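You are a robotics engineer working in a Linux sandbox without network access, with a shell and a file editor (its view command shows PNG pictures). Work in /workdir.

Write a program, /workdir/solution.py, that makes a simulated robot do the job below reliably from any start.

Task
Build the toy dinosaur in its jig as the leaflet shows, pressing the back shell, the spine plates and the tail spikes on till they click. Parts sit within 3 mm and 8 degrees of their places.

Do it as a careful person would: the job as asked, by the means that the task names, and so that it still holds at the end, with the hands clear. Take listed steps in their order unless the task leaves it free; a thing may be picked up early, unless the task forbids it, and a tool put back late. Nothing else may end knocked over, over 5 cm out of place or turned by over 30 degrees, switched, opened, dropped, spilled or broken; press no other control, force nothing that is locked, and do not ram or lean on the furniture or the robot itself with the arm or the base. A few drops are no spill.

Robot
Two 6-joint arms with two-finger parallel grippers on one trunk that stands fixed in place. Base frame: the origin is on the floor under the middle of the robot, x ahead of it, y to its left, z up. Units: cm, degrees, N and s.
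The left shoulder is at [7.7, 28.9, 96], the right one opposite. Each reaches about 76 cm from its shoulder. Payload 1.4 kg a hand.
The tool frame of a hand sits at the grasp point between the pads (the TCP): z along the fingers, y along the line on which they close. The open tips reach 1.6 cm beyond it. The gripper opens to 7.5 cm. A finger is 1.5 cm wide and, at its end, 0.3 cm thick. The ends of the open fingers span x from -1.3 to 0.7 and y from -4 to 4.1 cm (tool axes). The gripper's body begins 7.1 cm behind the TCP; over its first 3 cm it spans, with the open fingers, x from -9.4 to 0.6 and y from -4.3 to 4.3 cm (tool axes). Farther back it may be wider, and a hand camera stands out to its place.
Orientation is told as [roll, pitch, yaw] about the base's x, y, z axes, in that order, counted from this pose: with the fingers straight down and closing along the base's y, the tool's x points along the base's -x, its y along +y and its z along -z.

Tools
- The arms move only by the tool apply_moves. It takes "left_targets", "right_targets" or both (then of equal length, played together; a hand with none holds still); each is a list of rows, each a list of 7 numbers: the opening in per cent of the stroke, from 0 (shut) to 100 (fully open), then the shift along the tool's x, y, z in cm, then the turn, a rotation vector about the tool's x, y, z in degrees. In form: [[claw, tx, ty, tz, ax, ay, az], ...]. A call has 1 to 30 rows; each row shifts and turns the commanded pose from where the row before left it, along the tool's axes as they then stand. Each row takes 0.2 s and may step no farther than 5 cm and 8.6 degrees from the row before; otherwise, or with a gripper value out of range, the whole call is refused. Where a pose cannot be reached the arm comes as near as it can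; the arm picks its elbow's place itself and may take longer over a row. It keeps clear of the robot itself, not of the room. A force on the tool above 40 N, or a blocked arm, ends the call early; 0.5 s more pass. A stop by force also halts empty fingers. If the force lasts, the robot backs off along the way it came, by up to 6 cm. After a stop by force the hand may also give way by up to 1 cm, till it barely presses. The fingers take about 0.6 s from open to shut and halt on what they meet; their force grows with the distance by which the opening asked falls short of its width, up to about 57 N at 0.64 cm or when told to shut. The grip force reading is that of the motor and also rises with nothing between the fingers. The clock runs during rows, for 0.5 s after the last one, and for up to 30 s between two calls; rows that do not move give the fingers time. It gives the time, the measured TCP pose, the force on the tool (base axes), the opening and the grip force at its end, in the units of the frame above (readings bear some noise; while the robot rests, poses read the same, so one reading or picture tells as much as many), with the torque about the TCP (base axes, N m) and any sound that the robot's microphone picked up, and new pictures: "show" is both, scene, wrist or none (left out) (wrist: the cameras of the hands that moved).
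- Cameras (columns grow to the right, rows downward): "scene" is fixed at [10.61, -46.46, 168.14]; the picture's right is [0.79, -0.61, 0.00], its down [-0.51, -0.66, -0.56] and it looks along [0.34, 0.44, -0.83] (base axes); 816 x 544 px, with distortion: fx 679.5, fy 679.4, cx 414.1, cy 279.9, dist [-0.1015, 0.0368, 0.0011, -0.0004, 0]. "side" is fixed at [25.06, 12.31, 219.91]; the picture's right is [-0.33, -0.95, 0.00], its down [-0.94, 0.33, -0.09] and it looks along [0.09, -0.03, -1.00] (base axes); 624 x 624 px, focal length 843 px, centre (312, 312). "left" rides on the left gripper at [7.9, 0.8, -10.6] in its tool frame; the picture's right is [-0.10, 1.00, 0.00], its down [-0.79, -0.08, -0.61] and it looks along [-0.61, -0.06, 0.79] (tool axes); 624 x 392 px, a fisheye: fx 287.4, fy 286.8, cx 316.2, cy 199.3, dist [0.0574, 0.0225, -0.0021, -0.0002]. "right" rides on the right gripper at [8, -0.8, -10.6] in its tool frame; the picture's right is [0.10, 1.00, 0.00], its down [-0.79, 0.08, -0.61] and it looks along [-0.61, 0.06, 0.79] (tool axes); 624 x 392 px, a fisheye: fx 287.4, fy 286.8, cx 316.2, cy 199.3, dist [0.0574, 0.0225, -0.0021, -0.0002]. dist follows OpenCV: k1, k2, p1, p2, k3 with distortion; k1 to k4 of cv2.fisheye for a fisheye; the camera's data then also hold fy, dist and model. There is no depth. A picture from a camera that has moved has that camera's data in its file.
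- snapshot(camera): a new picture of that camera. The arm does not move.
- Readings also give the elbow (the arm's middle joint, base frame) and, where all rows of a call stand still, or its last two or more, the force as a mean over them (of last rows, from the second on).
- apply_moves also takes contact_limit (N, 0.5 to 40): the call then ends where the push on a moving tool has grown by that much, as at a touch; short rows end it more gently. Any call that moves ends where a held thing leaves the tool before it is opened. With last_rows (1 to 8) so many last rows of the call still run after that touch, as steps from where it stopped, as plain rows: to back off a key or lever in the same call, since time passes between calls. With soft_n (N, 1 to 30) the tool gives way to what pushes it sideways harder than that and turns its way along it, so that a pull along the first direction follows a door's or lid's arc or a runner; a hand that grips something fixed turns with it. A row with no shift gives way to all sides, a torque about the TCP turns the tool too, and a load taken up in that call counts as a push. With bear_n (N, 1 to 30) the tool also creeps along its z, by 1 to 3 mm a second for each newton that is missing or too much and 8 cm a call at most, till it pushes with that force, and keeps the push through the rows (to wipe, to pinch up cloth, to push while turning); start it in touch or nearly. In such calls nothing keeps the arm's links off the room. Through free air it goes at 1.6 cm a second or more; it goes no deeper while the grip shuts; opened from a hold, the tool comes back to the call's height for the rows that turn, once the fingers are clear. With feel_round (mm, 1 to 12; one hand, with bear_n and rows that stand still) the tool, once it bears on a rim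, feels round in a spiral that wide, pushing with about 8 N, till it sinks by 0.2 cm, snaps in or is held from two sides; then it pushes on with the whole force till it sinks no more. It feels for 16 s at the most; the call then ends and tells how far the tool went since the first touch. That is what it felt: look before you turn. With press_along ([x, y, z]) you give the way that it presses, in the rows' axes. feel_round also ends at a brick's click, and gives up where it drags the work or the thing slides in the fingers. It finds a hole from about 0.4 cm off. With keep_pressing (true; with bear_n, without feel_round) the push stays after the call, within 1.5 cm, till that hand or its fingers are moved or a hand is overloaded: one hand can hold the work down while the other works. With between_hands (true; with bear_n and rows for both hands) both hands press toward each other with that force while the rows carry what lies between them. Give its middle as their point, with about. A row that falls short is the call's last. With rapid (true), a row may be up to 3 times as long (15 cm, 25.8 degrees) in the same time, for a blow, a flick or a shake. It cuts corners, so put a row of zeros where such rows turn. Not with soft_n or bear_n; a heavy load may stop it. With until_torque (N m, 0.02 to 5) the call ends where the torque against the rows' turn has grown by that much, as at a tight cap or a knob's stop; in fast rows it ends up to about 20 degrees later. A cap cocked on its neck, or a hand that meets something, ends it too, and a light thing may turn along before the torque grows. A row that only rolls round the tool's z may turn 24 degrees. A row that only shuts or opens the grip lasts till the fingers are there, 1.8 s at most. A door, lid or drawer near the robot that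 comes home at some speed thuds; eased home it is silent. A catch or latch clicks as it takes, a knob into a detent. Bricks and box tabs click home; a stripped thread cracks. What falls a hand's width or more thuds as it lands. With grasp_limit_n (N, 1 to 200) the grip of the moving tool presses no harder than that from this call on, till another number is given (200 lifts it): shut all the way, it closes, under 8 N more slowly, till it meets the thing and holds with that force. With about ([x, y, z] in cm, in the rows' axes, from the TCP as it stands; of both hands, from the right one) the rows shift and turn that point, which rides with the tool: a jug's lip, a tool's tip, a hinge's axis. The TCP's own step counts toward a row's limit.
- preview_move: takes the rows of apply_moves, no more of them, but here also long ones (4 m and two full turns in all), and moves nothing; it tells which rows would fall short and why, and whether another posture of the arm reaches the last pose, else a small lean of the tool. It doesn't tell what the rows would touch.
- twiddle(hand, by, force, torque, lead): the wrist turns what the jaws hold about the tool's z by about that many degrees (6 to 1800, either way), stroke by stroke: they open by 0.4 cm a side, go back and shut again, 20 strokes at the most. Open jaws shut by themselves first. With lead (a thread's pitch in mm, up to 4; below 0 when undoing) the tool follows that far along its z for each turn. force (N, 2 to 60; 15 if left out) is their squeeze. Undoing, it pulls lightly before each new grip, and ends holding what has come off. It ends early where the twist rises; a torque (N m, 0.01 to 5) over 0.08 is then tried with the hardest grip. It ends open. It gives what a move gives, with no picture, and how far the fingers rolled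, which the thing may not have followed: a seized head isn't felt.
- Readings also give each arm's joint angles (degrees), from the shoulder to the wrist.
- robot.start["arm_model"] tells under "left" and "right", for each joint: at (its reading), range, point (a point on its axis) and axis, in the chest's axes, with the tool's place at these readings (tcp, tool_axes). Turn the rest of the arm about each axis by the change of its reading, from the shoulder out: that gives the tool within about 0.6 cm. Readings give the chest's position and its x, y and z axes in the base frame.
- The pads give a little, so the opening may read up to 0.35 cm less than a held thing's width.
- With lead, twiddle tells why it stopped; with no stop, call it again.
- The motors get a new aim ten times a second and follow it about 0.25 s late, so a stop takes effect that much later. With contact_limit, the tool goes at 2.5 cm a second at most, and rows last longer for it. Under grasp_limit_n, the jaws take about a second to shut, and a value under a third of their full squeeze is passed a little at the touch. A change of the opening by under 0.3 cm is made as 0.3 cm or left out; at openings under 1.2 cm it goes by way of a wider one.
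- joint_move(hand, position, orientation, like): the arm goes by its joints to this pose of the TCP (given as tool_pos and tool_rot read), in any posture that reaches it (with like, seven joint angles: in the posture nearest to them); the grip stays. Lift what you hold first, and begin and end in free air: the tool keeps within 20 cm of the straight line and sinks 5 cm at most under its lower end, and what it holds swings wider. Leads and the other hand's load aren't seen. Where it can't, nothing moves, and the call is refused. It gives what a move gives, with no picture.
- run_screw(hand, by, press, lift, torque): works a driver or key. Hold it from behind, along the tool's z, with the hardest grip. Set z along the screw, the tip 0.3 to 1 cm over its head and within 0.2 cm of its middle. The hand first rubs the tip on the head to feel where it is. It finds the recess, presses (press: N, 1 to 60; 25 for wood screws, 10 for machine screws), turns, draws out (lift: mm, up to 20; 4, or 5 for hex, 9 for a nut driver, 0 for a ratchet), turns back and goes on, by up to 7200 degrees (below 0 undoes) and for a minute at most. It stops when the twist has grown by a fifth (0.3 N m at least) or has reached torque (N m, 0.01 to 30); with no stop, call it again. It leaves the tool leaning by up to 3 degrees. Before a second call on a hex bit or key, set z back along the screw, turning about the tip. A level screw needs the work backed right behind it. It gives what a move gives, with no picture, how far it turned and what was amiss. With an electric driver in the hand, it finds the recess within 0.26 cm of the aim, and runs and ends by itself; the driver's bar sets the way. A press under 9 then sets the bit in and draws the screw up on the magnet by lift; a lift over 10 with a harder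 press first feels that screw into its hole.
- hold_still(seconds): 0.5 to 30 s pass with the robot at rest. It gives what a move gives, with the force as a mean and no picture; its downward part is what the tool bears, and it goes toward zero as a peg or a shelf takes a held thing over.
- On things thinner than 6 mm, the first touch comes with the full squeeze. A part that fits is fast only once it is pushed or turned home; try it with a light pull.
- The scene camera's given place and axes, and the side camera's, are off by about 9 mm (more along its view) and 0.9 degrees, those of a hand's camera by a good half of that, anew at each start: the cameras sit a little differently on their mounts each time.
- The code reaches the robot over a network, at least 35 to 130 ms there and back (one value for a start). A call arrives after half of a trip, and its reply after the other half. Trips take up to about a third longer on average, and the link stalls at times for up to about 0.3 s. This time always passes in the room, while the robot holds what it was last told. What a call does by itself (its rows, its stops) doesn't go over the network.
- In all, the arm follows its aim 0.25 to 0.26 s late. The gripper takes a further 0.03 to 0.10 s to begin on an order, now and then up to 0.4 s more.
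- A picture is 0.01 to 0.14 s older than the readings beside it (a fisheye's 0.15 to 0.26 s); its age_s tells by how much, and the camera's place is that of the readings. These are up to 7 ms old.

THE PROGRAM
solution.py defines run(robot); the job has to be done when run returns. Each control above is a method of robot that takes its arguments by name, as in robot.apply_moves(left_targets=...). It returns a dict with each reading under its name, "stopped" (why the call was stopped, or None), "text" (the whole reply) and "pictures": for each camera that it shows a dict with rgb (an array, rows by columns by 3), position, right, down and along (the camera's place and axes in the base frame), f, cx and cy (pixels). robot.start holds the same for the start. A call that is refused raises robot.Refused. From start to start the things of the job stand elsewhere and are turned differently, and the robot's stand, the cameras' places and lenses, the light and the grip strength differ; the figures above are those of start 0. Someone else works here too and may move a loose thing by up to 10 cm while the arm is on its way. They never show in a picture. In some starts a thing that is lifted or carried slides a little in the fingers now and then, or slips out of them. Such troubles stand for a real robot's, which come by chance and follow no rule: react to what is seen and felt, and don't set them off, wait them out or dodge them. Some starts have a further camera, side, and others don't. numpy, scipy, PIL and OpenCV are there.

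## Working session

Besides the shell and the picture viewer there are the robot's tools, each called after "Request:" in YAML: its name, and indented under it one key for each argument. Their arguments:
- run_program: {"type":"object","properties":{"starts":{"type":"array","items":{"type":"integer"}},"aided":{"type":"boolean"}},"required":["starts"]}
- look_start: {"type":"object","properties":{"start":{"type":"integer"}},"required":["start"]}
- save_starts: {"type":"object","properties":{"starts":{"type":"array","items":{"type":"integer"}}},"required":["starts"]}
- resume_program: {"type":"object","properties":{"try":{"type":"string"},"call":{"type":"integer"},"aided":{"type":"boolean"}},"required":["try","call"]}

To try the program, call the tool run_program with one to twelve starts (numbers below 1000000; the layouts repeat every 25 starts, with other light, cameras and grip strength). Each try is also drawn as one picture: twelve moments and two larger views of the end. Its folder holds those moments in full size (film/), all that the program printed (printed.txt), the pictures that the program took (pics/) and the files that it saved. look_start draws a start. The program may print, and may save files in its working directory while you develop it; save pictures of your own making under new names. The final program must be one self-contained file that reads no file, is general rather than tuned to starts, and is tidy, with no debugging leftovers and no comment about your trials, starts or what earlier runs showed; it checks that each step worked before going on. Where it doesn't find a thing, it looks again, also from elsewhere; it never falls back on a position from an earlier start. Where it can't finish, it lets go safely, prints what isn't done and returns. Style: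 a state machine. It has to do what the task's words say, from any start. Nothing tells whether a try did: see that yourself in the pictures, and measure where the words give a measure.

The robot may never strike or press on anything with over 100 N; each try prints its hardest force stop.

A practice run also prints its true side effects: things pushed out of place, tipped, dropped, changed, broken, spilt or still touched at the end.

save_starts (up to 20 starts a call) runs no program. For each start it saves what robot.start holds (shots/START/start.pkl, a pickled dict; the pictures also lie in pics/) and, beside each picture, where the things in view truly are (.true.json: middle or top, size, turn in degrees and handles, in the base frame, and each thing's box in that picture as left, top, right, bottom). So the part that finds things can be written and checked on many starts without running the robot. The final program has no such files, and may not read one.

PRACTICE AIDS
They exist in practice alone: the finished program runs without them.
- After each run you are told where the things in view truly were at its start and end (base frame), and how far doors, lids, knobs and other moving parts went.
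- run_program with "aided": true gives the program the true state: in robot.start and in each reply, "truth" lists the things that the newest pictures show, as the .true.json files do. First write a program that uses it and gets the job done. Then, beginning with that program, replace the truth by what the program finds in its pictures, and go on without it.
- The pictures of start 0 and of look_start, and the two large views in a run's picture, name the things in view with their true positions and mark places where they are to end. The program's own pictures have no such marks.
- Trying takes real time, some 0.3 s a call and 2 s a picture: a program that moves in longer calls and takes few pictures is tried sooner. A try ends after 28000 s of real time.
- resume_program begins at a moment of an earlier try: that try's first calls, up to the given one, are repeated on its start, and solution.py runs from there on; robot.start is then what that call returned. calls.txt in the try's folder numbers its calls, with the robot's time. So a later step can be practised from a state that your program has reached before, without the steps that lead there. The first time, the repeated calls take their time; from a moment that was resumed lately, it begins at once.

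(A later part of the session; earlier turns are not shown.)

```bash
cd /workdir && cat src/i_planning.py src/f_routes.py
```

```text
# ---------------------------------------------------------------- grasps and plans

# Per kind of part, the ways to pinch it: (centre, closing axis, width, spots of the pad, penalty).
# A spot of the pad is given by its x and its distance from the fingertip.
DEEP, SHALLOW = [(-0.1, 0.65)], [(0, 0.35)]
CORNERS = [(0.5, 0.2), (-0.5, 0.2)]
PINCHES = {
    "belly": [((x, 0, -0.6), Y, 5.4, DEEP, 0.15 * abs(x)) for x in (0, -1.5, 1.5)],
    "back": [((x, 0, 0.7), Y, 5.35, [(-0.1, 0.45)], 0.2 * abs(x)) for x in (0, -1, 1, -2.5, 2.5)],
    "leg": [((0.885, 0, 4.2), Y, 2.58, DEEP, 0), ((1.2, 0, 4.4), Y, 2.58, [(0, 0.6)], 0.2),
            ((0.51, 0, 4.4), X, 2.52, SHALLOW, 0.5),
            *(((0.84, 0, 3.0), rotation(Z * angle) @ X, width, DEEP, 2.0)
              for angle, width in ((0, 1.7), (30, 2.0), (-30, 2.0), (90, 2.3)))],
    "head": [((2.9, 0, 1.3), Y, 1.95, DEEP, 0), ((1.2, 0, 1.3), Y, 2.2, DEEP, 0.4),
             ((4.9, 0, 1.12), Y, 2.14, SHALLOW, 0.8), ((4.6, 0, 1.12), Z, 2.2, DEEP, 2.0)],
    "tail": [((3.0, 0, 1.1), Y, 2.1, DEEP, 0), ((5.2, 0, 0.9), Y, 1.85, DEEP, 0.4),
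             ((8.4, 0, 0.95), Y, 3.19, SHALLOW, 0.8), ((8.4, 0, 0.72), Z, 1.45, DEEP, 2.0)],
    "spike": [((0, 0, 0.82), Y, 1.2, SHALLOW, 0)],
    **{kind: [((0, 0, 1.05), Y, 0.5, DEEP, 0), ((0, 0, 0.466 * high[2]), X, 2 * high[0], SHALLOW + CORNERS, 1.5)]
       for kind in PLATES for high in [SHAPES[kind].bounds[1]]}}
# Pinches that will do only for moving a part to a better spot.
ROUGH_PINCHES = {
    "belly": [((x, 0, -0.6), Y, 5.4, DEEP, 1) for x in (-4.3, 4.3)],
    "back": [((x, 0, 0.7), Y, 5.3, [(-0.1, 0.45)], 1) for x in (-4.3, 4.3)],
    "leg": [((0.85, 0, z), rotation(Z * angle) @ X, 2.0, SHALLOW, 0.5) for z in (0.6, 1.8) for angle in (0, 45, 90, 135)]
    + [((0.6, 0, 2.85), Z, 5.7, SHALLOW, 1)],
    "head": [((6.3, 0, 0.95), Y, 1.85, SHALLOW, 1), ((1.0, 0, 1.4), Z, 2.7, DEEP, 2), ((3.2, 0, 1.25), Z, 1.85, DEEP, 1.5)],
    "tail": [((1.0, 0, 1.3), Y, 2.3, DEEP, 1), ((10.6, 0, 0.9), Y, 3.19, SHALLOW, 1), ((3.0, 0, 1.1), Z, 2.2, DEEP, 1.5)],
    "spike": [((0, 0, 0.97), Z, 3.21, SHALLOW, 0.5), ((0, 0, 1.3), Y, 1.0, SHALLOW, 1), ((0, 0, 0.2), Y, 1.2, SHALLOW, 0.3)],
    **{kind: [((0, 0, (high[2] - 0.7) / 2), Z, high[2] + 0.7, CORNERS, 1)]
       for kind in PLATES for high in [SHAPES[kind].bounds[1]]}}
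FINGER_GAP = 0.45
HOVER = 2.5
REGRASP_COST = 4.0
SNAP_FORCE = 18
MOST_GIVE = 10  # the robot stops where the command leads the tool by much more than this
# Who takes a part and how, and where it goes. If that is a site, the pose is relative to the site.
Move = collections.namedtuple("Move", "cost part arm grasp site pose")


class Grasp:
    """The tool's pose in a part's frame, and the width of the part there. A rough grasp may shift the part."""

    def __init__(self, frame, width, penalty=0.0, rough=False):
        self.frame, self.width, self.penalty, self.rough = frame, width, penalty, rough
        self.opening = min(max(width + 2 * FINGER_GAP, 1.5), STROKE)

    def turned(self, turn):
        return Grasp(turn @ self.frame, self.width, self.penalty, self.rough)


def pinching(centre, axis, spots, tilts):
    """The poses of the tool, at each tilt about the closing axis, that put a spot of the pads on a centre."""
    approach = unit(np.cross(np.cross(axis, -Z if abs(axis[2]) < 0.9 else X), axis))
    for (x, bite), y, tilt in itertools.product(spots, (axis, -axis), tilts):
        z = rotation(axis * tilt) @ approach
        yield pose(centre, np.c_[np.cross(y, z), y, z]) @ pose((-x, 0, bite - FINGERTIP)), bite


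@functools.cache
def grasps_of(kind):
    found = []
    for centre, axis, width, spots, penalty in PINCHES[kind]:
        finger = FINGER_POINTS + Y * width / 2
        points = np.vstack([finger, finger * [1, -1, 1], PALM_POINTS])
        for frame, bite in pinching(centre, axis, spots, np.arange(0, 360, 7.5)):
            if SHAPES[kind].clearance(carry(frame, points), 0).min() > -0.13:
                if width < 1.5 and frame[2, 2] < 0:
                    lowest = carry(frame, finger[finger[:, 2] > 1])[:, 2].min()
                    frame = shifted(frame, Z * max((0.1 if kind == "spike" else 0.4) - lowest, 0))
                found.append(Grasp(frame, width, penalty + 2 * max(0.3 - bite, 0)))
    return found


def rough_grasps(part):
    """Grasps of a lying part whose closing axis is askew, so that the part turns as the fingers shut."""
    found, ground = [], carry(part.pose, part.shape.corners)[:, 2].min()
    for centre, axis, width, spots, penalty in PINCHES[part.name] + ROUGH_PINCHES[part.name]:
        centre, lengthwise, axis = carry(part.pose, centre), width > 2.8 and abs(axis[2]) > 0.9, part.pose[:3, :3] @ axis
        yaws = (0, -12, 12) if lengthwise else (0, -16, 16, -32, 32)
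        for yaw, skew in itertools.product(yaws, (0, -11, 11, -22, 22)):
            closing = rotation(Z * (heading(axis) + yaw)) @ rotation(Y * skew) @ X
            askew = min(angle_between(closing, axis), angle_between(closing, -axis))
            if askew < 40:
                span = width + 0.45 * (width * (1 / np.cos(np.radians(askew)) - 1) + 1.5 * np.tan(np.radians(abs(yaw))))
                tips = np.vstack(mirrored([(PAD_EDGE, span / 2 + FINGER_GAP + 0.36, FINGERTIP)]))
                for tool, bite in pinching(centre, closing, spots, range(-50, 51, 10)):
                    lift = max(ground + 0.1 - carry(tool, tips)[:, 2].min(), 0)
                    if lift < bite + 0.1:
                        found.append(Grasp(inverse(part.pose) @ shifted(tool, Z * lift), span,
                                           penalty + (askew / 22) ** 2 + 4 * lift + 0.5, rough=True))
    return found


def make_pokes():
    """The poses in which the shut fingers rest across the back shell's middle slot; if they lean, on their corner."""
    top, pokes = pose(Z * SHAPES["back"].bounds[1, 2]), []
    for yaw, pitch in itertools.product([*range(45, 136, 15), *range(225, 316, 15)], range(-40, 41, 10)):
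        tool = turned(Z * yaw) @ turned(Y * pitch) @ DOWN
        pokes.append(Grasp(top @ tool @ pose(X * PAD_EDGE * np.sign(tool[2, 0].round(3)) - Z * FINGERTIP), 0))
    return pokes


def way_up(tool):
    """The steepest way out that lies in the plane of the pads."""
    return unit(Z - tool[2, 1] * tool[:3, 1])


def sunk_depth(part, frame, tool):
    """How far the fingertips reach below the top of the part."""
    return carry(frame, part.shape.corners)[:, 2].max() - carry(tool, FINGER_POINTS)[:, 2].min()


def hover_height(part, frame, grasp, site):
    """How far above its place the hand stands clear, with or without the part."""
    return max(sunk_depth(part, frame, frame @ grasp.frame), 0 if site is None else ENTRIES[part.name].clear) + HOVER


def thinned(items, most):
    return items[::1 + len(items) // most]


class Planner:
    """Finds the hand and the grasp that take a part to a site, by way of other places if need be.

    Costs come as tables with a row per arm and a column per grasp; inf marks what can't be done.
    """

    def __init__(self, scene, arms, part, grasps):
        self.scene, self.arms, self.part, self.grasps = scene, arms, part, grasps

    def costs(self, frame, site=None, among=True, most_skew=25):
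        """The cost of holding the part at a pose."""
        tools = frame @ np.array([grasp.frame for grasp in self.grasps])
        lean = np.degrees(np.arccos(np.clip(-tools[:, 2, 2], -1, 1)))
        skew = np.degrees(np.arcsin(np.abs(tools[:, 2, 1]) - 1e-9))
        allowed = among & np.tile((lean < 62) & (skew < most_skew), (2, 1))
        costs = np.where(allowed, (lean / 45) ** 2 + (2 * skew / most_skew) ** 2, np.inf)
        spare = site is not None and site.kind != self.part.name
        if site is not None and site.rolls:
            costs += [1 if spare else 10 * (grasp.width > 1) for grasp in self.grasps]
        bodies = self.scene.bodies(self.part) + [Body(self.part.shape, frame)]
        for arm, cost in zip(self.arms, costs):
            for height in (0, 1):
                live = np.nonzero(np.isfinite(cost))[0]
                if len(live):
                    frames = tools[live]
                    for tool, k in zip(frames, live if height else []):
                        tool[:3, 3] += way_up(tool) * hover_height(self.part, frame, self.grasps[k], site)
                    angles, awkward = reach(arm, frames, self.scene)
                    cost[live] += awkward * (1.5 - height)
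                    if site is not None and site.snaps and not (spare or height or self.part.name == "back"):
                        cost[live] += np.maximum(arm.give(angles) * SNAP_FORCE - MOST_GIVE, 0)
            for k in np.nonzero(np.isfinite(cost))[0]:
                grasp = self.grasps[k]
                tight = self.tightness(arm, tools[k], grasp, bodies)
                if np.isinf(tight) and spare and grasp.width > 1:  # a plate may be let go before it is quite down
                    tight = 6 + self.tightness(arm, shifted(tools[k], 0.25 * Z), grasp, bodies)
                cost[k] += grasp.penalty + tight
        return costs

    def tightness(self, arm, tool, grasp, bodies):
        """The cost of the little room that the hand has at a grasp and on the way out of it."""
        points, needs = hand_points(arm, grasp.opening)
        lifts = way_up(tool) * np.array([0, 0.6, 1.3, 2.2, 3.4, 5])[:, None, None]
        thin = self.part.name in ("spike", *PLATES)  # the fingertips may come down on the ground round these
        gap = room(carry(tool, points) + lifts + 0.07 * thin * Z, needs, bodies, 0.35).min()
        if gap < -0.04:
            return np.inf
        shut = carry(tool, hand_points(arm, grasp.width * (grasp.width > 1))[0]) + lifts[:3]
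        others = room(shut, needs, [body for body in bodies[:-1] if body.name not in ("mat", "jig")], 0.6, -np.inf).min()
        blind = share_in_sight(bodies[-1], carry(tool, arm.mount[:3, 3]), bodies[:-1]) < 0.2
        return np.inf if others < 0.03 else 2 * (1 - gap / 0.35) ** 2 + 5 * (1 - others / 0.6) ** 2 + 3 * blind

    def poses_in(self, site):
        return [site.pose @ turn for turn in twins(self.part.name)]

    def on_mat(self, attitude, near, margin):
        """The poses of the part, turned about the vertical from an attitude, on free spots of the mat, nearest first."""
        shape = self.part.shape
        lying = pose(rot=attitude) @ pose(-shape.centre)
        lying = shifted(lying, -Z * carry(lying, shape.corners)[:, 2].min())
        spots = np.array(list(itertools.product((-13, -10.5, -2, 4, 10), range(-44, 36, 4), [0])))
        found, others = [], [body for body in self.scene.bodies(self.part) if body.name != "mat"]
        for spot in spots[np.argsort(np.linalg.norm(spots - near, axis=1))]:
            frames = np.array([pose(spot, rotation(Z * yaw)) @ lying for yaw in range(0, 360, 30)])
            skins = carry(frames, shape.skin[::3])
            inside = (skins[..., :2] - margin > MAT_EDGES[::2]) & (skins[..., :2] + margin < MAT_EDGES[1::2])
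            found += list(frames[inside.all((1, 2)) & (room(skins, np.zeros(1), others, margin, -np.inf) >= margin)])
        return found

    def stops(self, target):
        """(site, pose) of the places where the part may be set down the right way up, the nearest first."""
        if self.part.name in PLATES:
            spare = [site for site in self.scene.sites if site.takes(self.part.name) and site.kind != self.part.name]
            return [(site, frame) for site in spare for frame in self.poses_in(site)]
        upright = rotation(turn_onto(RESTS[self.part.name][0], -Z))
        return [(None, frame) for frame in self.on_mat(upright, (self.part.centre + 2 * target.pose[:3, 3]) / 3, 1.0)]

    def move(self, costs, site, frame, more=0.0):
        arm, grasp = np.unravel_index(np.argmin(costs), costs.shape)
        return Move(costs.min() + more, self.part, self.arms[arm], self.grasps[grasp], site,
                    frame if site is None else inverse(site.pose) @ frame)

    def ends(self, target):
        """The cost of holding the part in the target, for each of its poses there."""
        return np.array([self.costs(frame, target) for frame in self.poses_in(target)])

    def plan(self, target, start, ends, direct=True):
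        """The first move of the cheapest way with one stop at most, given the cost of taking the part up."""
        end = ends.min(0)
        best = cheapest(self.move(start + costs, target, frame, 0 if direct else np.inf)
                        for costs, frame in zip(ends, self.poses_in(target)))
        if best.cost > start.min() + end.min() + REGRASP_COST + 1:
            among, tried = (start < start.min() + 3) | (end < end.min() + 3), 0
            for site, frame in self.stops(target):
                costs = self.costs(frame, site, among)
                best = cheapest([best, self.move(start + costs, site, frame, (costs + end).min() + REGRASP_COST)])
                tried += 1 if np.isfinite(best.cost) else 0.1
                if tried > 40:
                    break
        return best

    def mover(self, start):
        """A planner for the handiest few grasps, rough ones too, and the cost of taking the part up by them."""
        grasps = self.grasps
        if self.part.site is None and all(arm.held is None for arm in self.arms):
            rough = Planner(self.scene, self.arms, self.part, rough_grasps(self.part))
            grasps, start = grasps + rough.grasps, np.hstack([start, rough.costs(self.part.pose)])
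        best = np.unique(np.argsort(start, axis=1)[:, :12])
        return Planner(self.scene, self.arms, self.part, [grasps[k] for k in best]), start[:, best]

    def detour(self, target, start, ends):
        """The move to a place from which there is a plan; failing that, one that tips the part toward upright."""
        mover, start = self.mover(start)
        if not np.isfinite(start).any():
            return mover.move(start, None, self.part.pose)
        stops, onward = thinned(self.stops(target), 60), ends.min(0)
        tables = [self.costs(frame, site) for site, frame in stops]
        for costs in tables:
            onward = np.minimum(onward, costs + (costs + ends.min(0)).min() + REGRASP_COST)
        if self.part.site is None:
            stops += [(None, frame) for frame in self.on_mat(self.part.pose[:3, :3], target.pose[:3, 3], 2.0)[:480:5]]
        moves = [mover.move(start + np.inf, None, self.part.pose)]
        for site, frame in stops:
            costs = start + mover.costs(frame, site, np.isfinite(start))
            if np.isfinite(costs).any():
                rest = (self.costs(frame, site, np.isfinite(onward)) + onward).min()
                moves.append(mover.move(costs, site, frame, rest + REGRASP_COST))
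        best = cheapest(moves)
        return best if np.isfinite(best.cost) else mover.tumble(start)

    def tumble(self, start):
        """The move that lets the part go just over the mat, as nearly upright as the hand can turn it."""
        attitude, moves = self.part.pose[:3, :3], [self.move(start + np.inf, None, self.part.pose)]
        turn = turn_onto(attitude @ RESTS[self.part.name][0], -Z)
        for angle in range(int(min(length(turn), 100)), -10, -10):
            for frame in self.on_mat(rotation(unit(turn) * angle) @ attitude, np.zeros(3), 2.0)[:300:7]:
                for height in (0.2, 0.8):
                    costs = start + self.costs(shifted(frame, Z * height), None, np.isfinite(start), 55)
                    moves.append(self.move(costs, None, shifted(frame, Z * height), 3 * height + 50))
            if np.isfinite(cheapest(moves).cost):
                break
        return cheapest(moves)


def cheapest(moves):
    return min(moves, key=lambda move: move.cost)


def next_move(scene, arms, parts, target):
    """The first move toward filling a site with one of these parts. Its cost is inf if there is none."""
    planners = [Planner(scene, arms, part, grasps_of(part.name)) for part in parts]
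    ends = planners[0].ends(target)
    starts = [(planner, planner.costs(planner.part.pose, planner.part.site)) for planner in planners]
    starts.sort(key=lambda pair: min((pair[1] + ends).min(), pair[1].min() + REGRASP_COST + 10))
    for method, (planner, start) in itertools.product((Planner.plan, Planner.detour), starts):
        move = method(planner, target, start, ends)
        if np.isfinite(move.cost):
            break
    return move


# ---------------------------------------------------------------- room and routes

def make_finger_points():
    """Points on the finger at +y and on its pad, close together near the tip."""
    levels, points, z = np.array(FINGER_LEVELS)[::-1].T, [], FINGERTIP
    while z > levels[0, 0]:
        spacing = 0.3 + 0.13 * (FINGERTIP - z)
        back, inner, outer = (np.interp(z, levels[0], column) for column in levels[1:])
        back, front = min(back, -PAD_EDGE), PAD_EDGE if z > -2 else 0.45
        points += [(x, y, z) for x in np.linspace(back, front, int((front - back) / spacing) + 2) for y in (inner, outer)]
        z -= spacing
    return np.array(points)


FINGER_POINTS = make_finger_points()
PALM_POINTS = np.array([(x, y, z) for x in np.linspace(-9.4, 0.7, 7) for y in np.linspace(-4.4, 4.4, 6)
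                        for z in (-6.9, -11) if z > -7 or abs(y) > 4 or x < -9])
WRIST_POINTS = np.vstack([level(z, 3.2, 3.2, 2, 8, -4.4) for z in (-13, -16, -20)])


def hand_points(arm, opening, load=None):
    """Points on the hand, its camera and its load (tool frame), and the room that each needs."""
    finger = FINGER_POINTS + Y * opening / 2
    points = np.vstack([finger, finger * [1, -1, 1], PALM_POINTS, WRIST_POINTS])
    needs = 0.07 * np.maximum(-points[:, 2], 0)
    rod = np.linspace(carry(arm.mount, -Z), (0, 0, -14), 5)
    carried = np.zeros((0, 3)) if load is None else load
    return np.vstack([points, rod, carried]), np.r_[needs, 2.0, np.full(4, 1.4), np.zeros(len(carried))]


def room(points, needs, bodies, limit=1.0, floor=TABLE_Z):
    """For each set of points, the least gap between them and the floor or the bodies, up to a limit."""
    gaps, reach = points[..., 2] - floor, limit + needs.max()
    corners = box(*np.c_[points.min((0, 1)), points.max((0, 1))].ravel())
    for body in bodies:
        to_body, (low, high) = inverse(body.pose), body.shape.bounds + [[-reach], [reach]]
        span = carry(to_body, corners)
        if (span.max(0) > low).all() and (span.min(0) < high).all():
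            local = carry(to_body, points)
            near = ((local > low) & (local < high)).all(-1)
            gaps[near] = np.minimum(gaps[near], body.shape.clearance(local[near], reach))
    return np.minimum((gaps - needs).min(1), limit)


def room_from_robot(arm, angles):
    """For each posture, the gap between the hand and the robot's beam, shoulder and upper arm."""
    tools, joints, _ = arm.chain.joints(angles)
    hull = np.vstack([box(-0.4, 0.4, -4.1, 4.1, 1.6, 1.6)[::2], PALM.corners, WRIST_POINTS, arm.mount[:3, 3]])
    points = carry(tools, hull)
    beyond = np.abs(points - [0, 0, 81.2]) - [16.3, 44, 4.4]
    gaps = np.linalg.norm(np.maximum(beyond, 0), axis=-1) + np.minimum(beyond.max(-1), 0)
    for start, end, radius in ((joints[:, 0] - 4 * Z, joints[:, 0] + 4 * Z, 7.3), (joints[:, 1], joints[:, 2], 4.4)):
        offset, along = points - start[:, None], (end - start)[:, None]
        share = np.clip((offset * along).sum(-1) / (along * along).sum(-1), 0, 1)
        gaps = np.minimum(gaps, np.linalg.norm(offset - share[..., None] * along, axis=-1) - radius)
    gaps[:, -1] -= 1.6
    return gaps.min(1) - 0.6


def room_for_arm(arm, angles, scene):
    """For each posture, the least gap of the links to the fixtures and of the hand to the robot."""
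    links = arm.calibration.balls(angles)[:, LINK_BALLS]
    return np.minimum(room(links, BALL_RADII[LINK_BALLS], scene.fixtures, 5.0), room_from_robot(arm, angles))


def room_from_partner(arm, angles):
    own, other = arm.calibration.balls(angles), arm.partner.calibration.balls(arm.partner.angles)
    return (np.linalg.norm(own[:, :, None] - other, axis=-1) - BALL_RADII - BALL_RADII[:, None]).min((1, 2))


def reach(arm, frames, scene):
    """Postures for poses in the world, and how awkward each is (inf where it is out of reach)."""
    angles, miss = arm.calibration.solve(frames)
    low, high = arm.chain.safe
    spare, gap = np.minimum(angles - low, high - angles), room_for_arm(arm, angles, scene)
    cost = np.maximum(1 - spare / [10, 10, 25, 10, 20, 8], 0) ** 2 @ [1, 1, 3, 1, 1, 1] + np.maximum(1 - gap / 3, 0) ** 2
    return angles, np.where((miss < 0.02) & (spare.min(1) > 0) & (gap > 0.6), cost, np.inf)


def find_route(arm, goal, scene):
    """Postures that lead to the goal through free air, as low as is safe; or None."""
    load = None if arm.held is None else carry(arm.grasp, arm.held.shape.skin)
    points, needs = hand_points(arm, max(arm.opening, arm.width), load)
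    ends, bodies = np.array([arm.angles, goal]), scene.bodies(arm.held)

    def gaps(postures):
        return np.min([room(carry(arm.calibration.tool(postures), points), needs, bodies, 2.0),
                       room_for_arm(arm, postures, scene) + 0.8, room_from_partner(arm, postures)], axis=0)

    def clear(route):
        marks = carry(arm.chain.forward(route), [(0, 0, 0), (9, 0, -10), (-9, 0, -10)])
        counts = np.linalg.norm(np.diff(marks, axis=0), axis=2).max(1) / 1.2 + 2
        path = np.vstack([np.linspace(a, b, int(n)) for a, b, n in zip(route, route[1:], counts)])
        away = np.linalg.norm(arm.chain.forward(path)[:, None, :3, 3] - marks[[0, -1], 0], axis=2)
        wanted = np.minimum((end_gaps + 0.25 * away).min(1), 1.8)
        return all((gaps(path[k::3]) >= wanted[k::3]).all() for k in range(min(3, len(path))))

    end_gaps = np.minimum(gaps(ends), 1.4) - 0.3
    chance = np.random.default_rng(0)
    for attempt in range(80):
        lift = min(2.5 * attempt, 12.5) + chance.uniform(-12, 8) * (attempt > 5)
        shifts = Z * lift + chance.normal(0, 0.2 * attempt, (2, 3)) * [1, 1, 0.2] * (attempt > 5)
        frames = np.array([shifted(f, s) for f, s in zip(arm.chain.forward(ends), shifts)])
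        route = np.vstack([ends[:1], arm.chain.solve(frames, ends, arm.chain.safe, 0.05)[0], ends[1:]])
        if clear(route):
            return route[1:]
    return None


def travel(arm, goal, scene):
    """Takes the arm to a posture by a free route. Returns whether it got there."""
    route = find_route(arm, goal, scene)
    return route is not None and arm.go(np.repeat(route, [2, 2, 1], axis=0))


def parking(arm, scene):
    """A folded posture, swung as far outward as the room allows."""
    postures = np.array([[swing, -12, 108, 62, 90, 0] for swing in range(-30, 31, 10)], float)
    return postures[np.argmax(np.minimum(room_for_arm(arm, postures, scene), 4.0))]


def viewpoints(arm, target, distance, scene, aside=0.0):
    """Free postures from which the camera sees a point ahead or aside, the steep and easy ones first."""
    outward = heading(target - carry(arm.calibration.base, arm.chain.points[0]))
    sight = carry(arm.mount, distance * unit([aside, -0.15, 1]))
    yaws, pitches = np.array(list(itertools.product(range(-90, 91, 30), range(30, -41, -10)))).T
    frames = np.array([pose(target) @ turned(Z * (outward + yaw)) @ turned(Y * pitch) @ DOWN @ pose(-sight)
                       for yaw, pitch in zip(yaws, pitches)])
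    angles, cost = reach(arm, frames, scene)
    points, needs = hand_points(arm, STROKE)
    free = np.minimum(room(carry(frames, points), needs, scene.bodies(), 2.5), room_for_arm(arm, angles, scene))
    cost += np.where(free < 2.5, np.inf, ((pitches - 30) / 25) ** 2 + (yaws / 70) ** 2)
    return [(cost[k], angles[k]) for k in np.argsort(cost) if np.isfinite(cost[k])]


def side_viewpoints(arm, scene):
    """Postures from which the camera sees the part in the other hand from the side, the best first."""
    holder, load, found = arm.partner, arm.partner.held, []
    bodies = gripper(holder.pose, holder.width) + scene.bodies(load)
    for distance, aside in itertools.product((18, 21, 25, 30, 36), (-1, 0, 1)):
        for _, angles in viewpoints(arm, load.centre, distance, scene, aside):
            eye = carry(arm.calibration.tool(angles), arm.mount[:3, 3])
            squareness = abs(unit(eye - load.centre) @ holder.pose[:3, 1])
            if squareness > 0.5 and room_from_partner(arm, angles[None])[0] > 1:
                seen = share_in_sight(load, eye, bodies)
                found += [(squareness * np.sqrt(seen) / distance, angles)] * int(seen > 0.15)
    return [angles for _, angles in sorted(found, key=lambda pair: -pair[0])]
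```

```bash
cd /workdir && cat src/g_scene.py src/b2_leaflet.py
```

```text
# ---------------------------------------------------------------- the scene

def neutral_balance(rgb):
    """The colour cast of a picture, judged by its nearly grey parts."""
    rgb = rgb[::3, ::3].reshape(-1, 3).astype(float)
    colours, cast = chroma(rgb[(rgb.mean(1) > 90) & (rgb.mean(1) < 235)]), np.zeros(2)
    for radius in (0.2, 0.12, 0.07, 0.05):
        near = np.linalg.norm(colours - cast, axis=1) < radius
        if near.sum() > 50:
            cast = np.median(colours[near], 0)
    return cast


def rough_jig_position(pictures, bench):
    """Where the jig's origin lies in the base frame, roughly, by the colours of mat and jig."""
    cell, height = 0.5, 72.8
    ground = flat(np.mgrid[0:90:cell, -95:95:cell].reshape(2, -1).T, height)
    patch = flat(np.mgrid[-22:22:cell, -54:46:cell].reshape(2, -1).T, 0)
    painted = first_hit(bench, 500 * Z, unit(patch - 500 * Z))[1].reshape(88, 200)
    score = 0
    for picture in pictures:
        view = View(picture, camera_pose(picture), neutral_balance(picture["rgb"]))
        pixels = view.project(ground).reshape(180, 380, 2)
        colours = view.sample(pixels)
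        seen = view.contains(pixels) & (colours.mean(2) > 70)
        for paint, weight in ((MAT, 1), (BLUE, 3)):
            match = ((paint_match(colours, paint) - 0.3) * seen).astype(np.float32)
            score += weight * cv2.matchTemplate(match, (painted == paint) - np.float32(0.3), cv2.TM_CCORR)
    x, y = np.unravel_index(np.argmax(score), score.shape)
    return np.array([x * cell + 22, y * cell - 95 + 54, height])


def leaflet_pose(views):
    """The pose that puts the leaflet's dark picture, seen from above, where the views show it."""
    def on_page(*rows):
        spots = np.vstack([np.linspace(*row) for row in rows])
        return np.c_[0.5 * spots[:, 1], -spots[:, 0], 0.866 * spots[:, 1]]

    dark = on_page(((1.5, 2.8), (18.7, 2.8), 8), ((1.5, 7.5), (18.7, 7.5), 8), ((-16.8, 5.9), (-4.5, 2.6), 5),
                   ((1.4, 4), (1.4, 6.5), 3), ((18.8, 4), (18.8, 6.5), 3))
    light = on_page(((1.5, 1.8), (18.7, 1.8), 8), ((1.5, 8.5), (18.7, 8.5), 8), ((-16.8, 4.4), (-6, 1.8), 5),
                    ((0.4, 4), (0.4, 6.5), 3), ((19.8, 4), (19.8, 6.5), 3))
    shades = [np.where(v.open_pixels, np.log(v.image.mean(2) + 10), np.nan).astype(np.float32) for v in views]
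    best = np.array([22.0, 0, 0])
    for span in ((9, 14, 12), (1, 1.2, 2)):
        tries = best + np.array(list(itertools.product(*map(np.linspace, -np.array(span), span, (25, 31, 11)))))
        frames = np.array([pose((x, y, TABLE_Z), rotation(Z * yaw)) for x, y, yaw in tries])
        score = 0
        for view, shade in zip(views, shades):
            a, b = (cv2.remap(shade, view.project(carry(frames, points)).astype(np.float32), None,
                              cv2.INTER_NEAREST, borderValue=np.nan) for points in (light, dark))
            score += np.nansum(np.clip(a - b, -0.5, 0.5), axis=1)
        best = tries[np.argmax(score)]
    return frames[np.argmax(score)] if score.max() > 12 else None


class Scene:
    """What is known of the table and the things on it."""

    def __init__(self):
        self.bench = make_bench()
        self.leaflet = Body(make_leaflet((4.5, 6, 0)), pose((20, -2, TABLE_Z)), "leaflet")
        self.fixtures = [self.leaflet, WALL, TRAY]
        self.parts, self.last_seen = [], []
        self.steps = make_steps()
        self.sites = [*itertools.chain(*self.steps), *make_rack_slots()]

    def bodies(self, *without):
        return [*self.bench, *self.fixtures, *(part for part in self.parts if part not in without)]

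    def missing(self):
        return [kind for kind, count in COUNTS.items() if sum(part.name == kind for part in self.parts) < count]

    def overlaps(self, part):
        skin = carry(part.pose, part.shape.skin)
        return any(other.shape.clearance(carry(inverse(other.pose), skin), 0).min() < -0.35
                   for other in self.bodies(part) if other is not self.bench[1])

    def ground(self, points):
        """The height of the table or the bench under each point."""
        eye = 2000 * Z
        rays = unit(np.atleast_2d(points) - eye)
        return np.maximum(eye[2] + rays[:, 2] * first_hit(self.bench, eye, rays)[0], TABLE_Z).round(1)

    def resting(self, part, downs=None):
        """The nearest poses in which a part lies flat, one for each level under it."""
        down = max((part.pose[:3, :3] @ unit(d) for d in downs or RESTS[part.name]), key=lambda d: -d[2])
        frame = twisted(part.pose, np.r_[0, 0, 0, turn_onto(down, -Z)], part.centre)
        skin, bottom = carry(frame, part.shape.skin), carry(frame, part.shape.corners)[:, 2].min()
        return [shifted(frame, Z * (h - bottom)) for h in np.unique(self.ground(skin[skin[:, 2] < bottom + 0.5]))]

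    def nearest_rest(self, part, downs=None):
        return min(self.resting(part, downs), key=lambda frame: length(twist_between(frame, part.pose, part.pivot)[:3]))

    def seems_flat(self, part):
        """Whether a loose part is near a flat pose; it has to be nearer where it might lean on a step."""
        rest = self.nearest_rest(part)
        skin, twist = carry(rest, part.shape.skin), twist_between(part.pose, rest, part.pivot)
        steps = np.ptp(self.ground(skin[skin[:, 2] < skin[:, 2].min() + 1.2])) > 0
        return abs(twist[2]) < 0.3 and length(twist[3:]) < (3.5 if steps else 9)

    def measure(self, part, views, reaches=(8, 4), most=150):
        """Fits a loose part to the views. Returns how well they bear that out."""
        pairs, bodies, rests = [(v, part) for v in views if v.faces(part)], self.bodies(), self.resting(part)
        part.prior = (blend(rests[0], rests[-1], 0.5), stiffness([1, 1, 0.5 if len(rests) > 1 else 0.2], [5, 5, 15]))
        outlines = fit(pairs, [part], bodies, reaches, most)
        part.lies_flat = self.seems_flat(part)
        if part.lies_flat:
            part.prior = (self.nearest_rest(part), stiffness([1, 1, 0.015], [0.4, 0.4, 15]))
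            outlines = fit(pairs, [part], bodies, (5, 3), most)
        return support(outlines)

    def locate(self, view, bodies):
        """Fits the view to the bench. Returns how well the picture bears that out."""
        pairs, start = [(view, body) for body in self.bench], view.pose
        spread = np.sqrt(np.diag(np.linalg.inv(view.prior[1])))
        if spread.max() < 0.5:
            quality = support(fit(pairs, [view], bodies, (8, 4)))
            if quality > 0.45:
                return quality
        view.pose = start
        pan_onto(view, self.bench, bodies, 50)
        return support(fit(pairs, [view], bodies, (20, 10, 5, 4)))

    def expectation(self, part, view):
        """The prior of a part's pose. Its height and tilt follow from what it rests on; a low view can't tell its range."""
        if part.site is not None:
            return part.site.pose if part.name in ("spike", *PLATES) else part.site.ideal, stiffness(*PLAY[part.name])
        if part.lies_flat:
            sight = unit(part.centre - view.eye)
            spread = [0.4 * sight[2] ** 2 + 0.01, 0.4, 0.015]
            return self.nearest_rest(part), stiffness(spread, [0.4, 0.4, 5], rotation(Z * heading(sight)))
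        return part.pose, stiffness([0.3, 0.3, 0.08], 3)

    def track(self, part, view, bodies):
        """Fits a known part, with all that is fast on it, to a view. It may have slid in its place, or rolled."""
        starts, fits, reaches = [part.pose], [], (10, 5)
        part.lies_flat = part.site is None and (part.lies_flat or self.seems_flat(part))
        if part.name == "spike" and part.lies_flat:
            rests = [self.nearest_rest(part, [down]) for down in RESTS[part.name]]
            starts += [rest @ pose(Y * roll) for rest in rests for roll in (0, -0.6, 0.6)]
        if part.site is not None:
            starts, reaches = [shifted(self.expectation(part, view)[0], Y * slide) for slide in (0, -0.2, 0.2)], (6, 4)
        pairs, bias = [(view, other) for other in self.parts if other.root is part], 0.08 * (part.site is None)
        for part.pose in starts:
            part.prior = self.expectation(part, view)
            fits.append((support(fit(pairs, [part], bodies, reaches)), part.pose, part.prior))
        part.quality, part.pose, part.prior = max(fits, key=lambda found: found[0] + bias * (found is fits[0]))

    def refine(self, view, parts, bodies):
        """Fits these parts, those that they sit on, and the view itself."""
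        hosts = [part.site.host.part for part in parts if part.root is part and part.site and part.site.host]
        before = {part.root: part.root.pose for part in (*hosts, *parts)}
        for part in before:
            self.track(part, view, bodies)
            if part.quality < 0.35:
                part.pose = before[part]
        seen = [part for part in before if part.quality >= 0.35]
        if seen:
            pairs = [(view, body) for body in self.bench + [part for part in self.parts if part.root in seen]]
            view.quality = support(fit(pairs, [view, *seen], bodies, (4, 3)))
        return before  # dev

    def look(self, arm, *parts):
        """Takes a picture, and corrects by it the poses of the hand and of these parts."""
        view, bodies = arm.view(), self.bodies() + gripper(arm.partner.pose, arm.partner.width)
        view.quality = self.locate(view, bodies)
        self.before = {part: part.pose for part in self.parts}  # dev
        self.refine(view, parts, bodies)
        prior = arm.pose  # dev
        if view.quality > 0.45:
            arm.calibration.learn(view.pose @ inverse(arm.mount), view.covariance)
        view.pose = arm.pose @ arm.mount
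        belief(self, arm)  # dev
        note(' look#%d %.2f' % (pictures(), view.quality), show(twist_between(prior, arm.pose)), *('| %s %.2f %s' % (p.name, p.quality, show(twist_between(f, p.pose, p.pivot))) for p, f in self.before.items() if p in parts and p.root is p or p.root is p and p is not arm.held and np.abs(p.pose - f).max() > 1e-6))  # dev
        return view

    def forget(self, part):
        self.last_seen.append(part.centre * [1, 1, 0])
        part.move_to(part.pose)
        self.parts.remove(part)

    def is_gone(self, view, part):
        """Whether a view plainly shows that a part is not where it was."""
        pixels = np.argwhere(cv2.erode(view.covered_by([part]), np.ones((3, 3))) & view.open_pixels)[:, ::-1]
        if len(pixels) < 60 or unit(view.eye - part.centre)[2] < 0.35:
            return False
        pixels = pixels[::len(pixels) // 200 + 1]
        free = first_hit([part, *self.bodies(part)], view.eye, view.rays(pixels))[2] == 0
        return free.mean() > 0.7 and paint_match(view.sample(pixels[None, free])[0], part.paint).mean() < 0.2

    def review(self, view, *without):
        """Forgets the loose parts that have been moved. Returns whether there were any."""
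        gone = [part for part in self.parts
                if part not in without and not part.fixed and view.faces(part, 35) and self.is_gone(view, part)]
        for part in gone:
            note('GONE', part.name, part.centre)  # dev
            self.forget(part)
        return bool(gone)

    def balance_colours(self, arm, view):
        """Sets a camera's colour balance by the mat in one of its pictures."""
        points = flat(np.mgrid[-16:15:1.5, -46:38:1.5].reshape(2, -1).T)
        pixels = view.project(points)
        seen = view.contains(pixels) & (first_hit(self.bench + view.blockers, view.eye, unit(points - view.eye))[1] == MAT)
        arm.balance = arm.balance + np.median(chroma(view.sample(pixels[None, seen])[0]), 0) - MAT_CHROMA


# ---------------------------------------------------------------- what the leaflet shows

# Per kind of part, how it goes home: the point of it that has to be steered, the height over its seat at which
# it is clear of everything there, by how much it stands off along its own x below that, the heights at which
# it meets a rim, and the height and the sideways miss under which it has surely gone in.
Entry = collections.namedtuple("Entry", "key clear aside gates inside leeway", defaults=[0.45])
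ENTRIES = {"belly": Entry((0, 0, -2), 1.5, 0, (0.6,), 0.4),
           "leg": Entry((-0.3, 0, 4.35), 4.9, 0.6, (1.15,), 0.55),
           "head": Entry((-0.3, 0, 1.05), 1.7, 0.5, (1.4,), 0.6),
           "tail": Entry((-0.3, 0, 1.05), 1.7, 0.5, (1.4,), 0.6),
           "back": Entry((0, 0, -0.6), 2.0, 0, (0.95, 0.62), 0.42),
           "spike": Entry((0, 0, -0.63), 0.63, 0, (0.65,), 0.33, 0.35),
           **{kind: Entry((0, 0, -0.7), 0.7, 0, (0.72,), 0.36, 0.35) for kind in PLATES}}
# Per kind of part, by how much it may be shifted and turned as it sits in its place, along and about the jig's axes.
PLAY = {"belly": ([0.08, 0.15, 0.01], [0.4, 1, 1]), "back": ([0.1, 0.17, 0.08], [0.7, 1.5, 1]),
        "leg": ([0.15, 0.18, 0.02], [2, 1.5, 2.5]), "head": ([0.15, 0.18, 0.01], [0.7, 6, 2.5]),
        "tail": ([0.15, 0.18, 0.01], [0.7, 6, 2.5]), **{kind: ([0.12, 0.12, 0.05], 2.5) for kind in ("spike", *PLATES)}}


class Site:
    """A place for a part: on the bench, or on the part that sits in another site."""

    def __init__(self, name, kind, host, position, yaw=0, snaps=False):
        self.name, self.kind, self.host, self.snaps = name, kind, host, snaps
        self.local = pose(position, rotation(Z * yaw))
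        self.part, self.done = None, False

    @property
    def pose(self):
        if self.host is None:
            return self.local
        return (self.host.pose if self.host.part is None else self.host.part.pose) @ self.local

    @property
    def ideal(self):
        """The pose that it has if every part under it sits just where it should."""
        return self.local if self.host is None else self.host.ideal @ self.local

    @property
    def rolls(self):
        """Whether a push at its side would roll the part that it is on."""
        return self.host is not None and self.host.kind in ("head", "tail") and self.kind in PLATES

    def takes(self, kind):
        """Whether a part of this kind can be put here now. Any plate stands in any slot."""
        fits = kind == self.kind or kind in PLATES and self.kind in (None, *PLATES)
        return fits and self.part is None and (self.host is None or self.host.done)


def make_steps():
    """The leaflet's steps, each a list of sites that may be filled in any order."""
    small, medium, large = PLATES
    belly = Site("belly shell", "belly", None, (0, 0, 5.87), 90)
    legs = [Site("leg", "leg", belly, (x, 2.75 * side, -4.87), 90 * side) for x in (3.2, -3.2) for side in (1, -1)]
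    head = Site("head", "head", belly, (6.85, 0, -1.67))
    tail = Site("tail", "tail", belly, (-6.85, 0, -1.67), 180)
    back = Site("back shell", "back", belly, (0, 0, 0), snaps=True)
    ridge = [Site(kind + " on the back", kind, back, (x, 0, z), snaps=True)
             for (x, z), kind in zip(BACK_SLOTS, (small, medium, large, medium, small))]
    ends = [Site(f"{kind} on the {host.name}", kind, host, (x, 0, z), snaps=True)
            for (x, z), kind, host in zip([NECK_SLOT, *TAIL_SLOTS], (small, medium, small), (head, tail, tail))]
    spikes = [Site("tail spike", "spike", tail, hole, snaps=True) for hole in CLUB_HOLES]
    return [[belly], legs, [head, tail], [back], ridge, ends, spikes]


def make_rack_slots():
    return [Site("rack", None, None, (x, -25.76 - 5 * k, 1.2), 90) for x in (5, 10.5) for k in range(4)]
```

```bash
cd /workdir && cat lg.sh; cat dev/ev.py; ls runs/034_start35 | head; grep -n "PLAN\|MISHAP\|PRESS" runs/034_start35/log.txt | tail -32 | cut -c1-190
```

```text
# lg.sh RUN_startN from to [grep -v pattern]
awk -v a=$2 -v b=$3 '$1>=a && $1<=b' /workdir/runs/$1*/log.txt | grep -v "${4:-STATE}" | cut -d' ' -f1,3- | cut -c1-${W:-230}
# ev.py RUN_startN [from] [to] : short list of events
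import sys,re,glob
a,b=[int(x) for x in sys.argv[2:4]]+[0,99999][len(sys.argv[2:4]):]
for f in sorted(glob.glob('/workdir/runs/%s*/log.txt'%sys.argv[1])):
  o=['==',f.split('/')[3]]
  sh=lambda s:s.replace(' on the ','@').replace(' plate','').replace('stopped in row ','r').replace('hand): the arm was ','').replace('the ','').replace(' shell','')
  for l in open(f):
    w=l.split()
    if 'Error' in l: o.append(l)
    if len(w)<3 or not w[0].isdigit() or not a<=int(w[0])<=b: continue
    n,k=w[0],w[2]
    if k=='PLAN':
        m=re.match(r'PLAN (.*) (left|right) cost (\S+) from (\[.*?\]) to (.*?) (\[.*?\]) (rough)?',' '.join(w[2:])+' ')
        o.append('| %s %s %s%.0f%s'%(n,sh(m[1]),m[2][0],float(m[3]),'' if m[5]==m[1] else '->'+(m[6] if m[5]=='None' else sh(m[5]))+(m[7] or '')))
    elif k=='enter': o.append('H' if 'HIGH' in l else 'f' if ' f' in l else 'e')
    elif k=='seat': o[-1]+=re.search(r' (\S+)\|',l)[1].split('.')[0]
    elif k=='press': o.append('p'+w[3]+('S' if 'snap' in l else ''))
    elif k=='EXAMINE':
        v=[float(x) for x in re.search(r'\[(.*?)\]',l)[1].replace('|',' ').split()]
        o.append('X(%s %.1fmm %.0fd)'%(w[4],sum(x*x for x in v[:3])**.5,sum(x*x for x in v[3:])**.5))
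    elif k in('MISHAP','REPLAN','GONE','REFUSED','NO','NOTE'): o.append('<%s %s>'%(n,sh(' '.join(w[2+(k in('MISHAP','NOTE')):]))[:38]))
    elif k=='!' and ('pop' in l or 'thud' in l): o.append('<%s %s>'%(n,' '.join(w[4:])[:30]))
    elif k=='missing' and w[3]!='[]': o.append(' '.join(w[2:]))
  print(' '.join(o))
beliefs.pkl
calls.txt
film
film.png
log.txt
pics
printed.txt
replies.pkl
solution.py
states.pkl
36:98 132s PLAN leg left cost 2.5 from [9.2 1.3 2.8] to leg [0. 0. 0.]  [[0.0, -1.0, 0.0], [-0.26, 0.0, -0.97], [1.47, 0.0, 5.39]]
54:163 194s PLAN leg left cost 1.5 from [-12.   19.1   2.9] to leg [ 0. -0.  0.]  [[0.0, 1.0, 0.0], [-0.13, 0.0, -0.99], [1.33, 0.0, 5.42]]
72:221 249s PLAN leg left cost 2.5 from [10.1 16.3  2.8] to leg [ 0. -0.  0.]  [[0.0, -1.0, 0.0], [-0.26, 0.0, -0.97], [1.47, 0.0, 5.39]]
90:281 305s PLAN leg left cost 6.6 from [-12.5  29.    2.9] to None [-10.8   7.5   0. ]  [[1.0, 0.0, 0.0], [0.0, 0.38, -0.92], [0.51, -0.49, 5.58]]
105:318 344s PLAN leg right cost 0.9 from [-10.5   7.9   2.8] to leg [0. 0. 0.]  [[0.0, 1.0, 0.0], [0.0, 0.0, -1.0], [1.2, 0.0, 5.43]]
123:378 406s PLAN head right cost 9.6 from [-15.2 -22.7   1.3] to None [ 8.2 -4.9  0. ] rough [[-0.0, 1.0, -0.0], [-0.51, -0.0, -0.86], [6.95, 0.0, 2.05]]
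142:424 474s PLAN head right cost 0.1 from [10.  -8.   1.3] to head [ 0. -0.  0.]  [[0.0, 1.0, 0.0], [0.13, 0.0, -0.99], [2.67, 0.0, 2.26]]
160:484 537s PLAN tail right cost 2.8 from [-14.1  -8.3   1.3] to tail [-0. -0.  0.]  [[0.0, -1.0, 0.0], [0.13, 0.0, -0.99], [2.97, 0.0, 2.08]]
183:555 616s PLAN back shell left cost 1.7 from [12.  28.8  2.2] to back shell [-0. -0.  0.]  [[0.0, -1.0, 0.0], [0.0, 0.0, -1.0], [0.1, 0.0, 1.88]]
202:619 683s PRESS left cost 1.3 [[-0.71, -0.71, 0.0], [0.24, -0.24, -0.94], [0.1, -0.1, 5.41]]
208:648 712s PLAN small plate on the back right cost 1.2 from [  5.  -30.8   1.8] to small plate on the back [-0.  0.  0.]  [[0.0, 1.0, 0.0], [0.13, 0.0, -0.99], [-0.23, 0.0, 2.11]]
228:707 777s PLAN medium plate on the back right cost 1.1 from [  5.  -25.8   2.1] to medium plate on the back [ 0. -0.  0.]  [[0.0, 1.0, 0.0], [0.0, 0.0, -1.0], [-0.1, 0.0, 2.03]]
248:770 839s PLAN large plate on the back right cost 1.2 from [ 10.5 -30.8   2.3] to large plate on the back [-0. -0.  0.]  [[0.0, 1.0, 0.0], [0.13, 0.0, -0.99], [-0.23, 0.0, 2.11]]
268:828 898s PLAN medium plate on the back right cost 1.3 from [  5.  -40.8   2.1] to medium plate on the back [0. 0. 0.]  [[0.0, -1.0, 0.0], [-0.26, 0.0, -0.97], [0.35, 0.0, 2.17]]
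288:890 964s PLAN small plate on the back right cost 1.3 from [  5.  -35.8   1.8] to small plate on the back [0. 0. 0.]  [[0.0, 1.0, 0.0], [0.26, 0.0, -0.97], [-0.35, 0.0, 2.17]]
308:947 1021s PLAN small plate on the head right cost 1.2 from [ 10.5 -25.8   1.8] to small plate on the head [0. 0. 0.]  [[0.0, 1.0, 0.0], [0.13, 0.0, -0.99], [-0.23, 0.0, 2.11]]
328:1005 1080s PLAN medium plate on the tail right cost 1.2 from [ 10.5 -35.8   2.1] to medium plate on the tail [0. 0. 0.]  [[0.0, -1.0, 0.0], [-0.13, 0.0, -0.99], [0.23, 0.0, 2.11]]
348:1069 1149s PLAN small plate on the tail right cost 1.2 from [ 10.5 -40.8   1.8] to small plate on the tail [0. 0. 0.]  [[0.0, -1.0, 0.0], [-0.13, 0.0, -0.99], [0.23, 0.0, 2.11]]
371:1133 1224s PLAN tail spike right cost 9.8 from [ 13.9 -42.    0.6] to tail spike [ 0. -0.  0.]  [[0.0, 1.0, 0.0], [0.87, 0.0, -0.5], [-1.11, 0.0, 1.56]]
394:1195 1300s PRESS right cost 0.1 [[-0.5, 0.87, 0.0], [0.0, 0.0, -1.0], [0.0, 0.0, 2.1]]
406:1232 1339s PLAN tail spike right cost 9.9 from [ -7.1 -46.2   0.6] to tail spike [-0.  0.  0.]  [[0.0, -1.0, 0.0], [0.87, 0.0, -0.5], [-1.11, 0.0, 1.56]]
429:1298 1418s PLAN tail spike right cost 14.4 from [  8.1 -15.9   0.6] to None [9.8 1.  0.6]  [[0.0, -1.0, 0.0], [1.0, 0.0, 0.0], [-1.28, 0.0, 0.82]]
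444:1330 1479s PLAN tail spike right cost 10.2 from [ 9.9 -0.2  0.6] to tail spike [-0.  0.  0.]  [[0.0, 1.0, 0.0], [0.87, 0.0, -0.5], [-1.11, 0.0, 1.56]]
467:1397 1564s PLAN tail spike right cost 36.0 from [  2.5 -33.7   0.6] to None [ 10.  -17.    0.6] rough [[-0.29, -0.83, 0.48], [0.95, -0.18, 0.26], [-1.43, 0.24, 0.93]]
486:1442 1625s PLAN tail spike right cost 20.9 from [  9.6 -15.    0.6] to None [  9.5 -15.2   0.8]  [[0.0, -1.0, 0.0], [0.97, 0.0, 0.26], [-1.24, 0.0, 0.49]]
501:1477 1685s PLAN tail spike right cost 16.4 from [ 10.2 -16.1   0.6] to None [9.5 4.8 0.6]  [[0.0, 1.0, 0.0], [1.0, 0.0, 0.0], [-1.28, 0.0, 0.82]]
516:1510 1742s PLAN tail spike right cost 16.1 from [10.1  3.8  0.6] to None [-11.  -40.8   0.6]  [[0.0, 1.0, 0.0], [1.0, 0.0, 0.0], [-1.28, 0.0, 0.82]]
531:1545 1807s PLAN tail spike right cost 15.7 from [-10.5 -39.8   0.6] to None [ 10.  -17.    0.6]  [[0.0, 1.0, 0.0], [0.99, 0.0, 0.13], [-1.27, 0.0, 0.65]]
546:1580 1861s PLAN tail spike right cost 16.5 from [  9.8 -15.8   0.6] to None [9.5 4.8 0.6]  [[0.0, 1.0, 0.0], [0.99, 0.0, 0.13], [-1.27, 0.0, 0.65]]
561:1617 1924s PLAN tail spike right cost 16.1 from [10.   3.8  0.6] to None [-11.  -40.8   0.6]  [[0.0, 1.0, 0.0], [1.0, 0.0, 0.0], [-1.28, 0.0, 0.82]]
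576:1650 1982s PLAN tail spike right cost 15.7 from [-10.4 -39.9   0.6] to None [ 10.  -17.    0.6]  [[0.0, 1.0, 0.0], [0.99, 0.0, 0.13], [-1.27, 0.0, 0.65]]
591:1685 2033s PLAN tail spike right cost 16.5 from [ 10.  -15.8   0.6] to None [9.5 4.8 0.6]  [[0.0, 1.0, 0.0], [1.0, 0.0, 0.0], [-1.28, 0.0, 0.82]]
```

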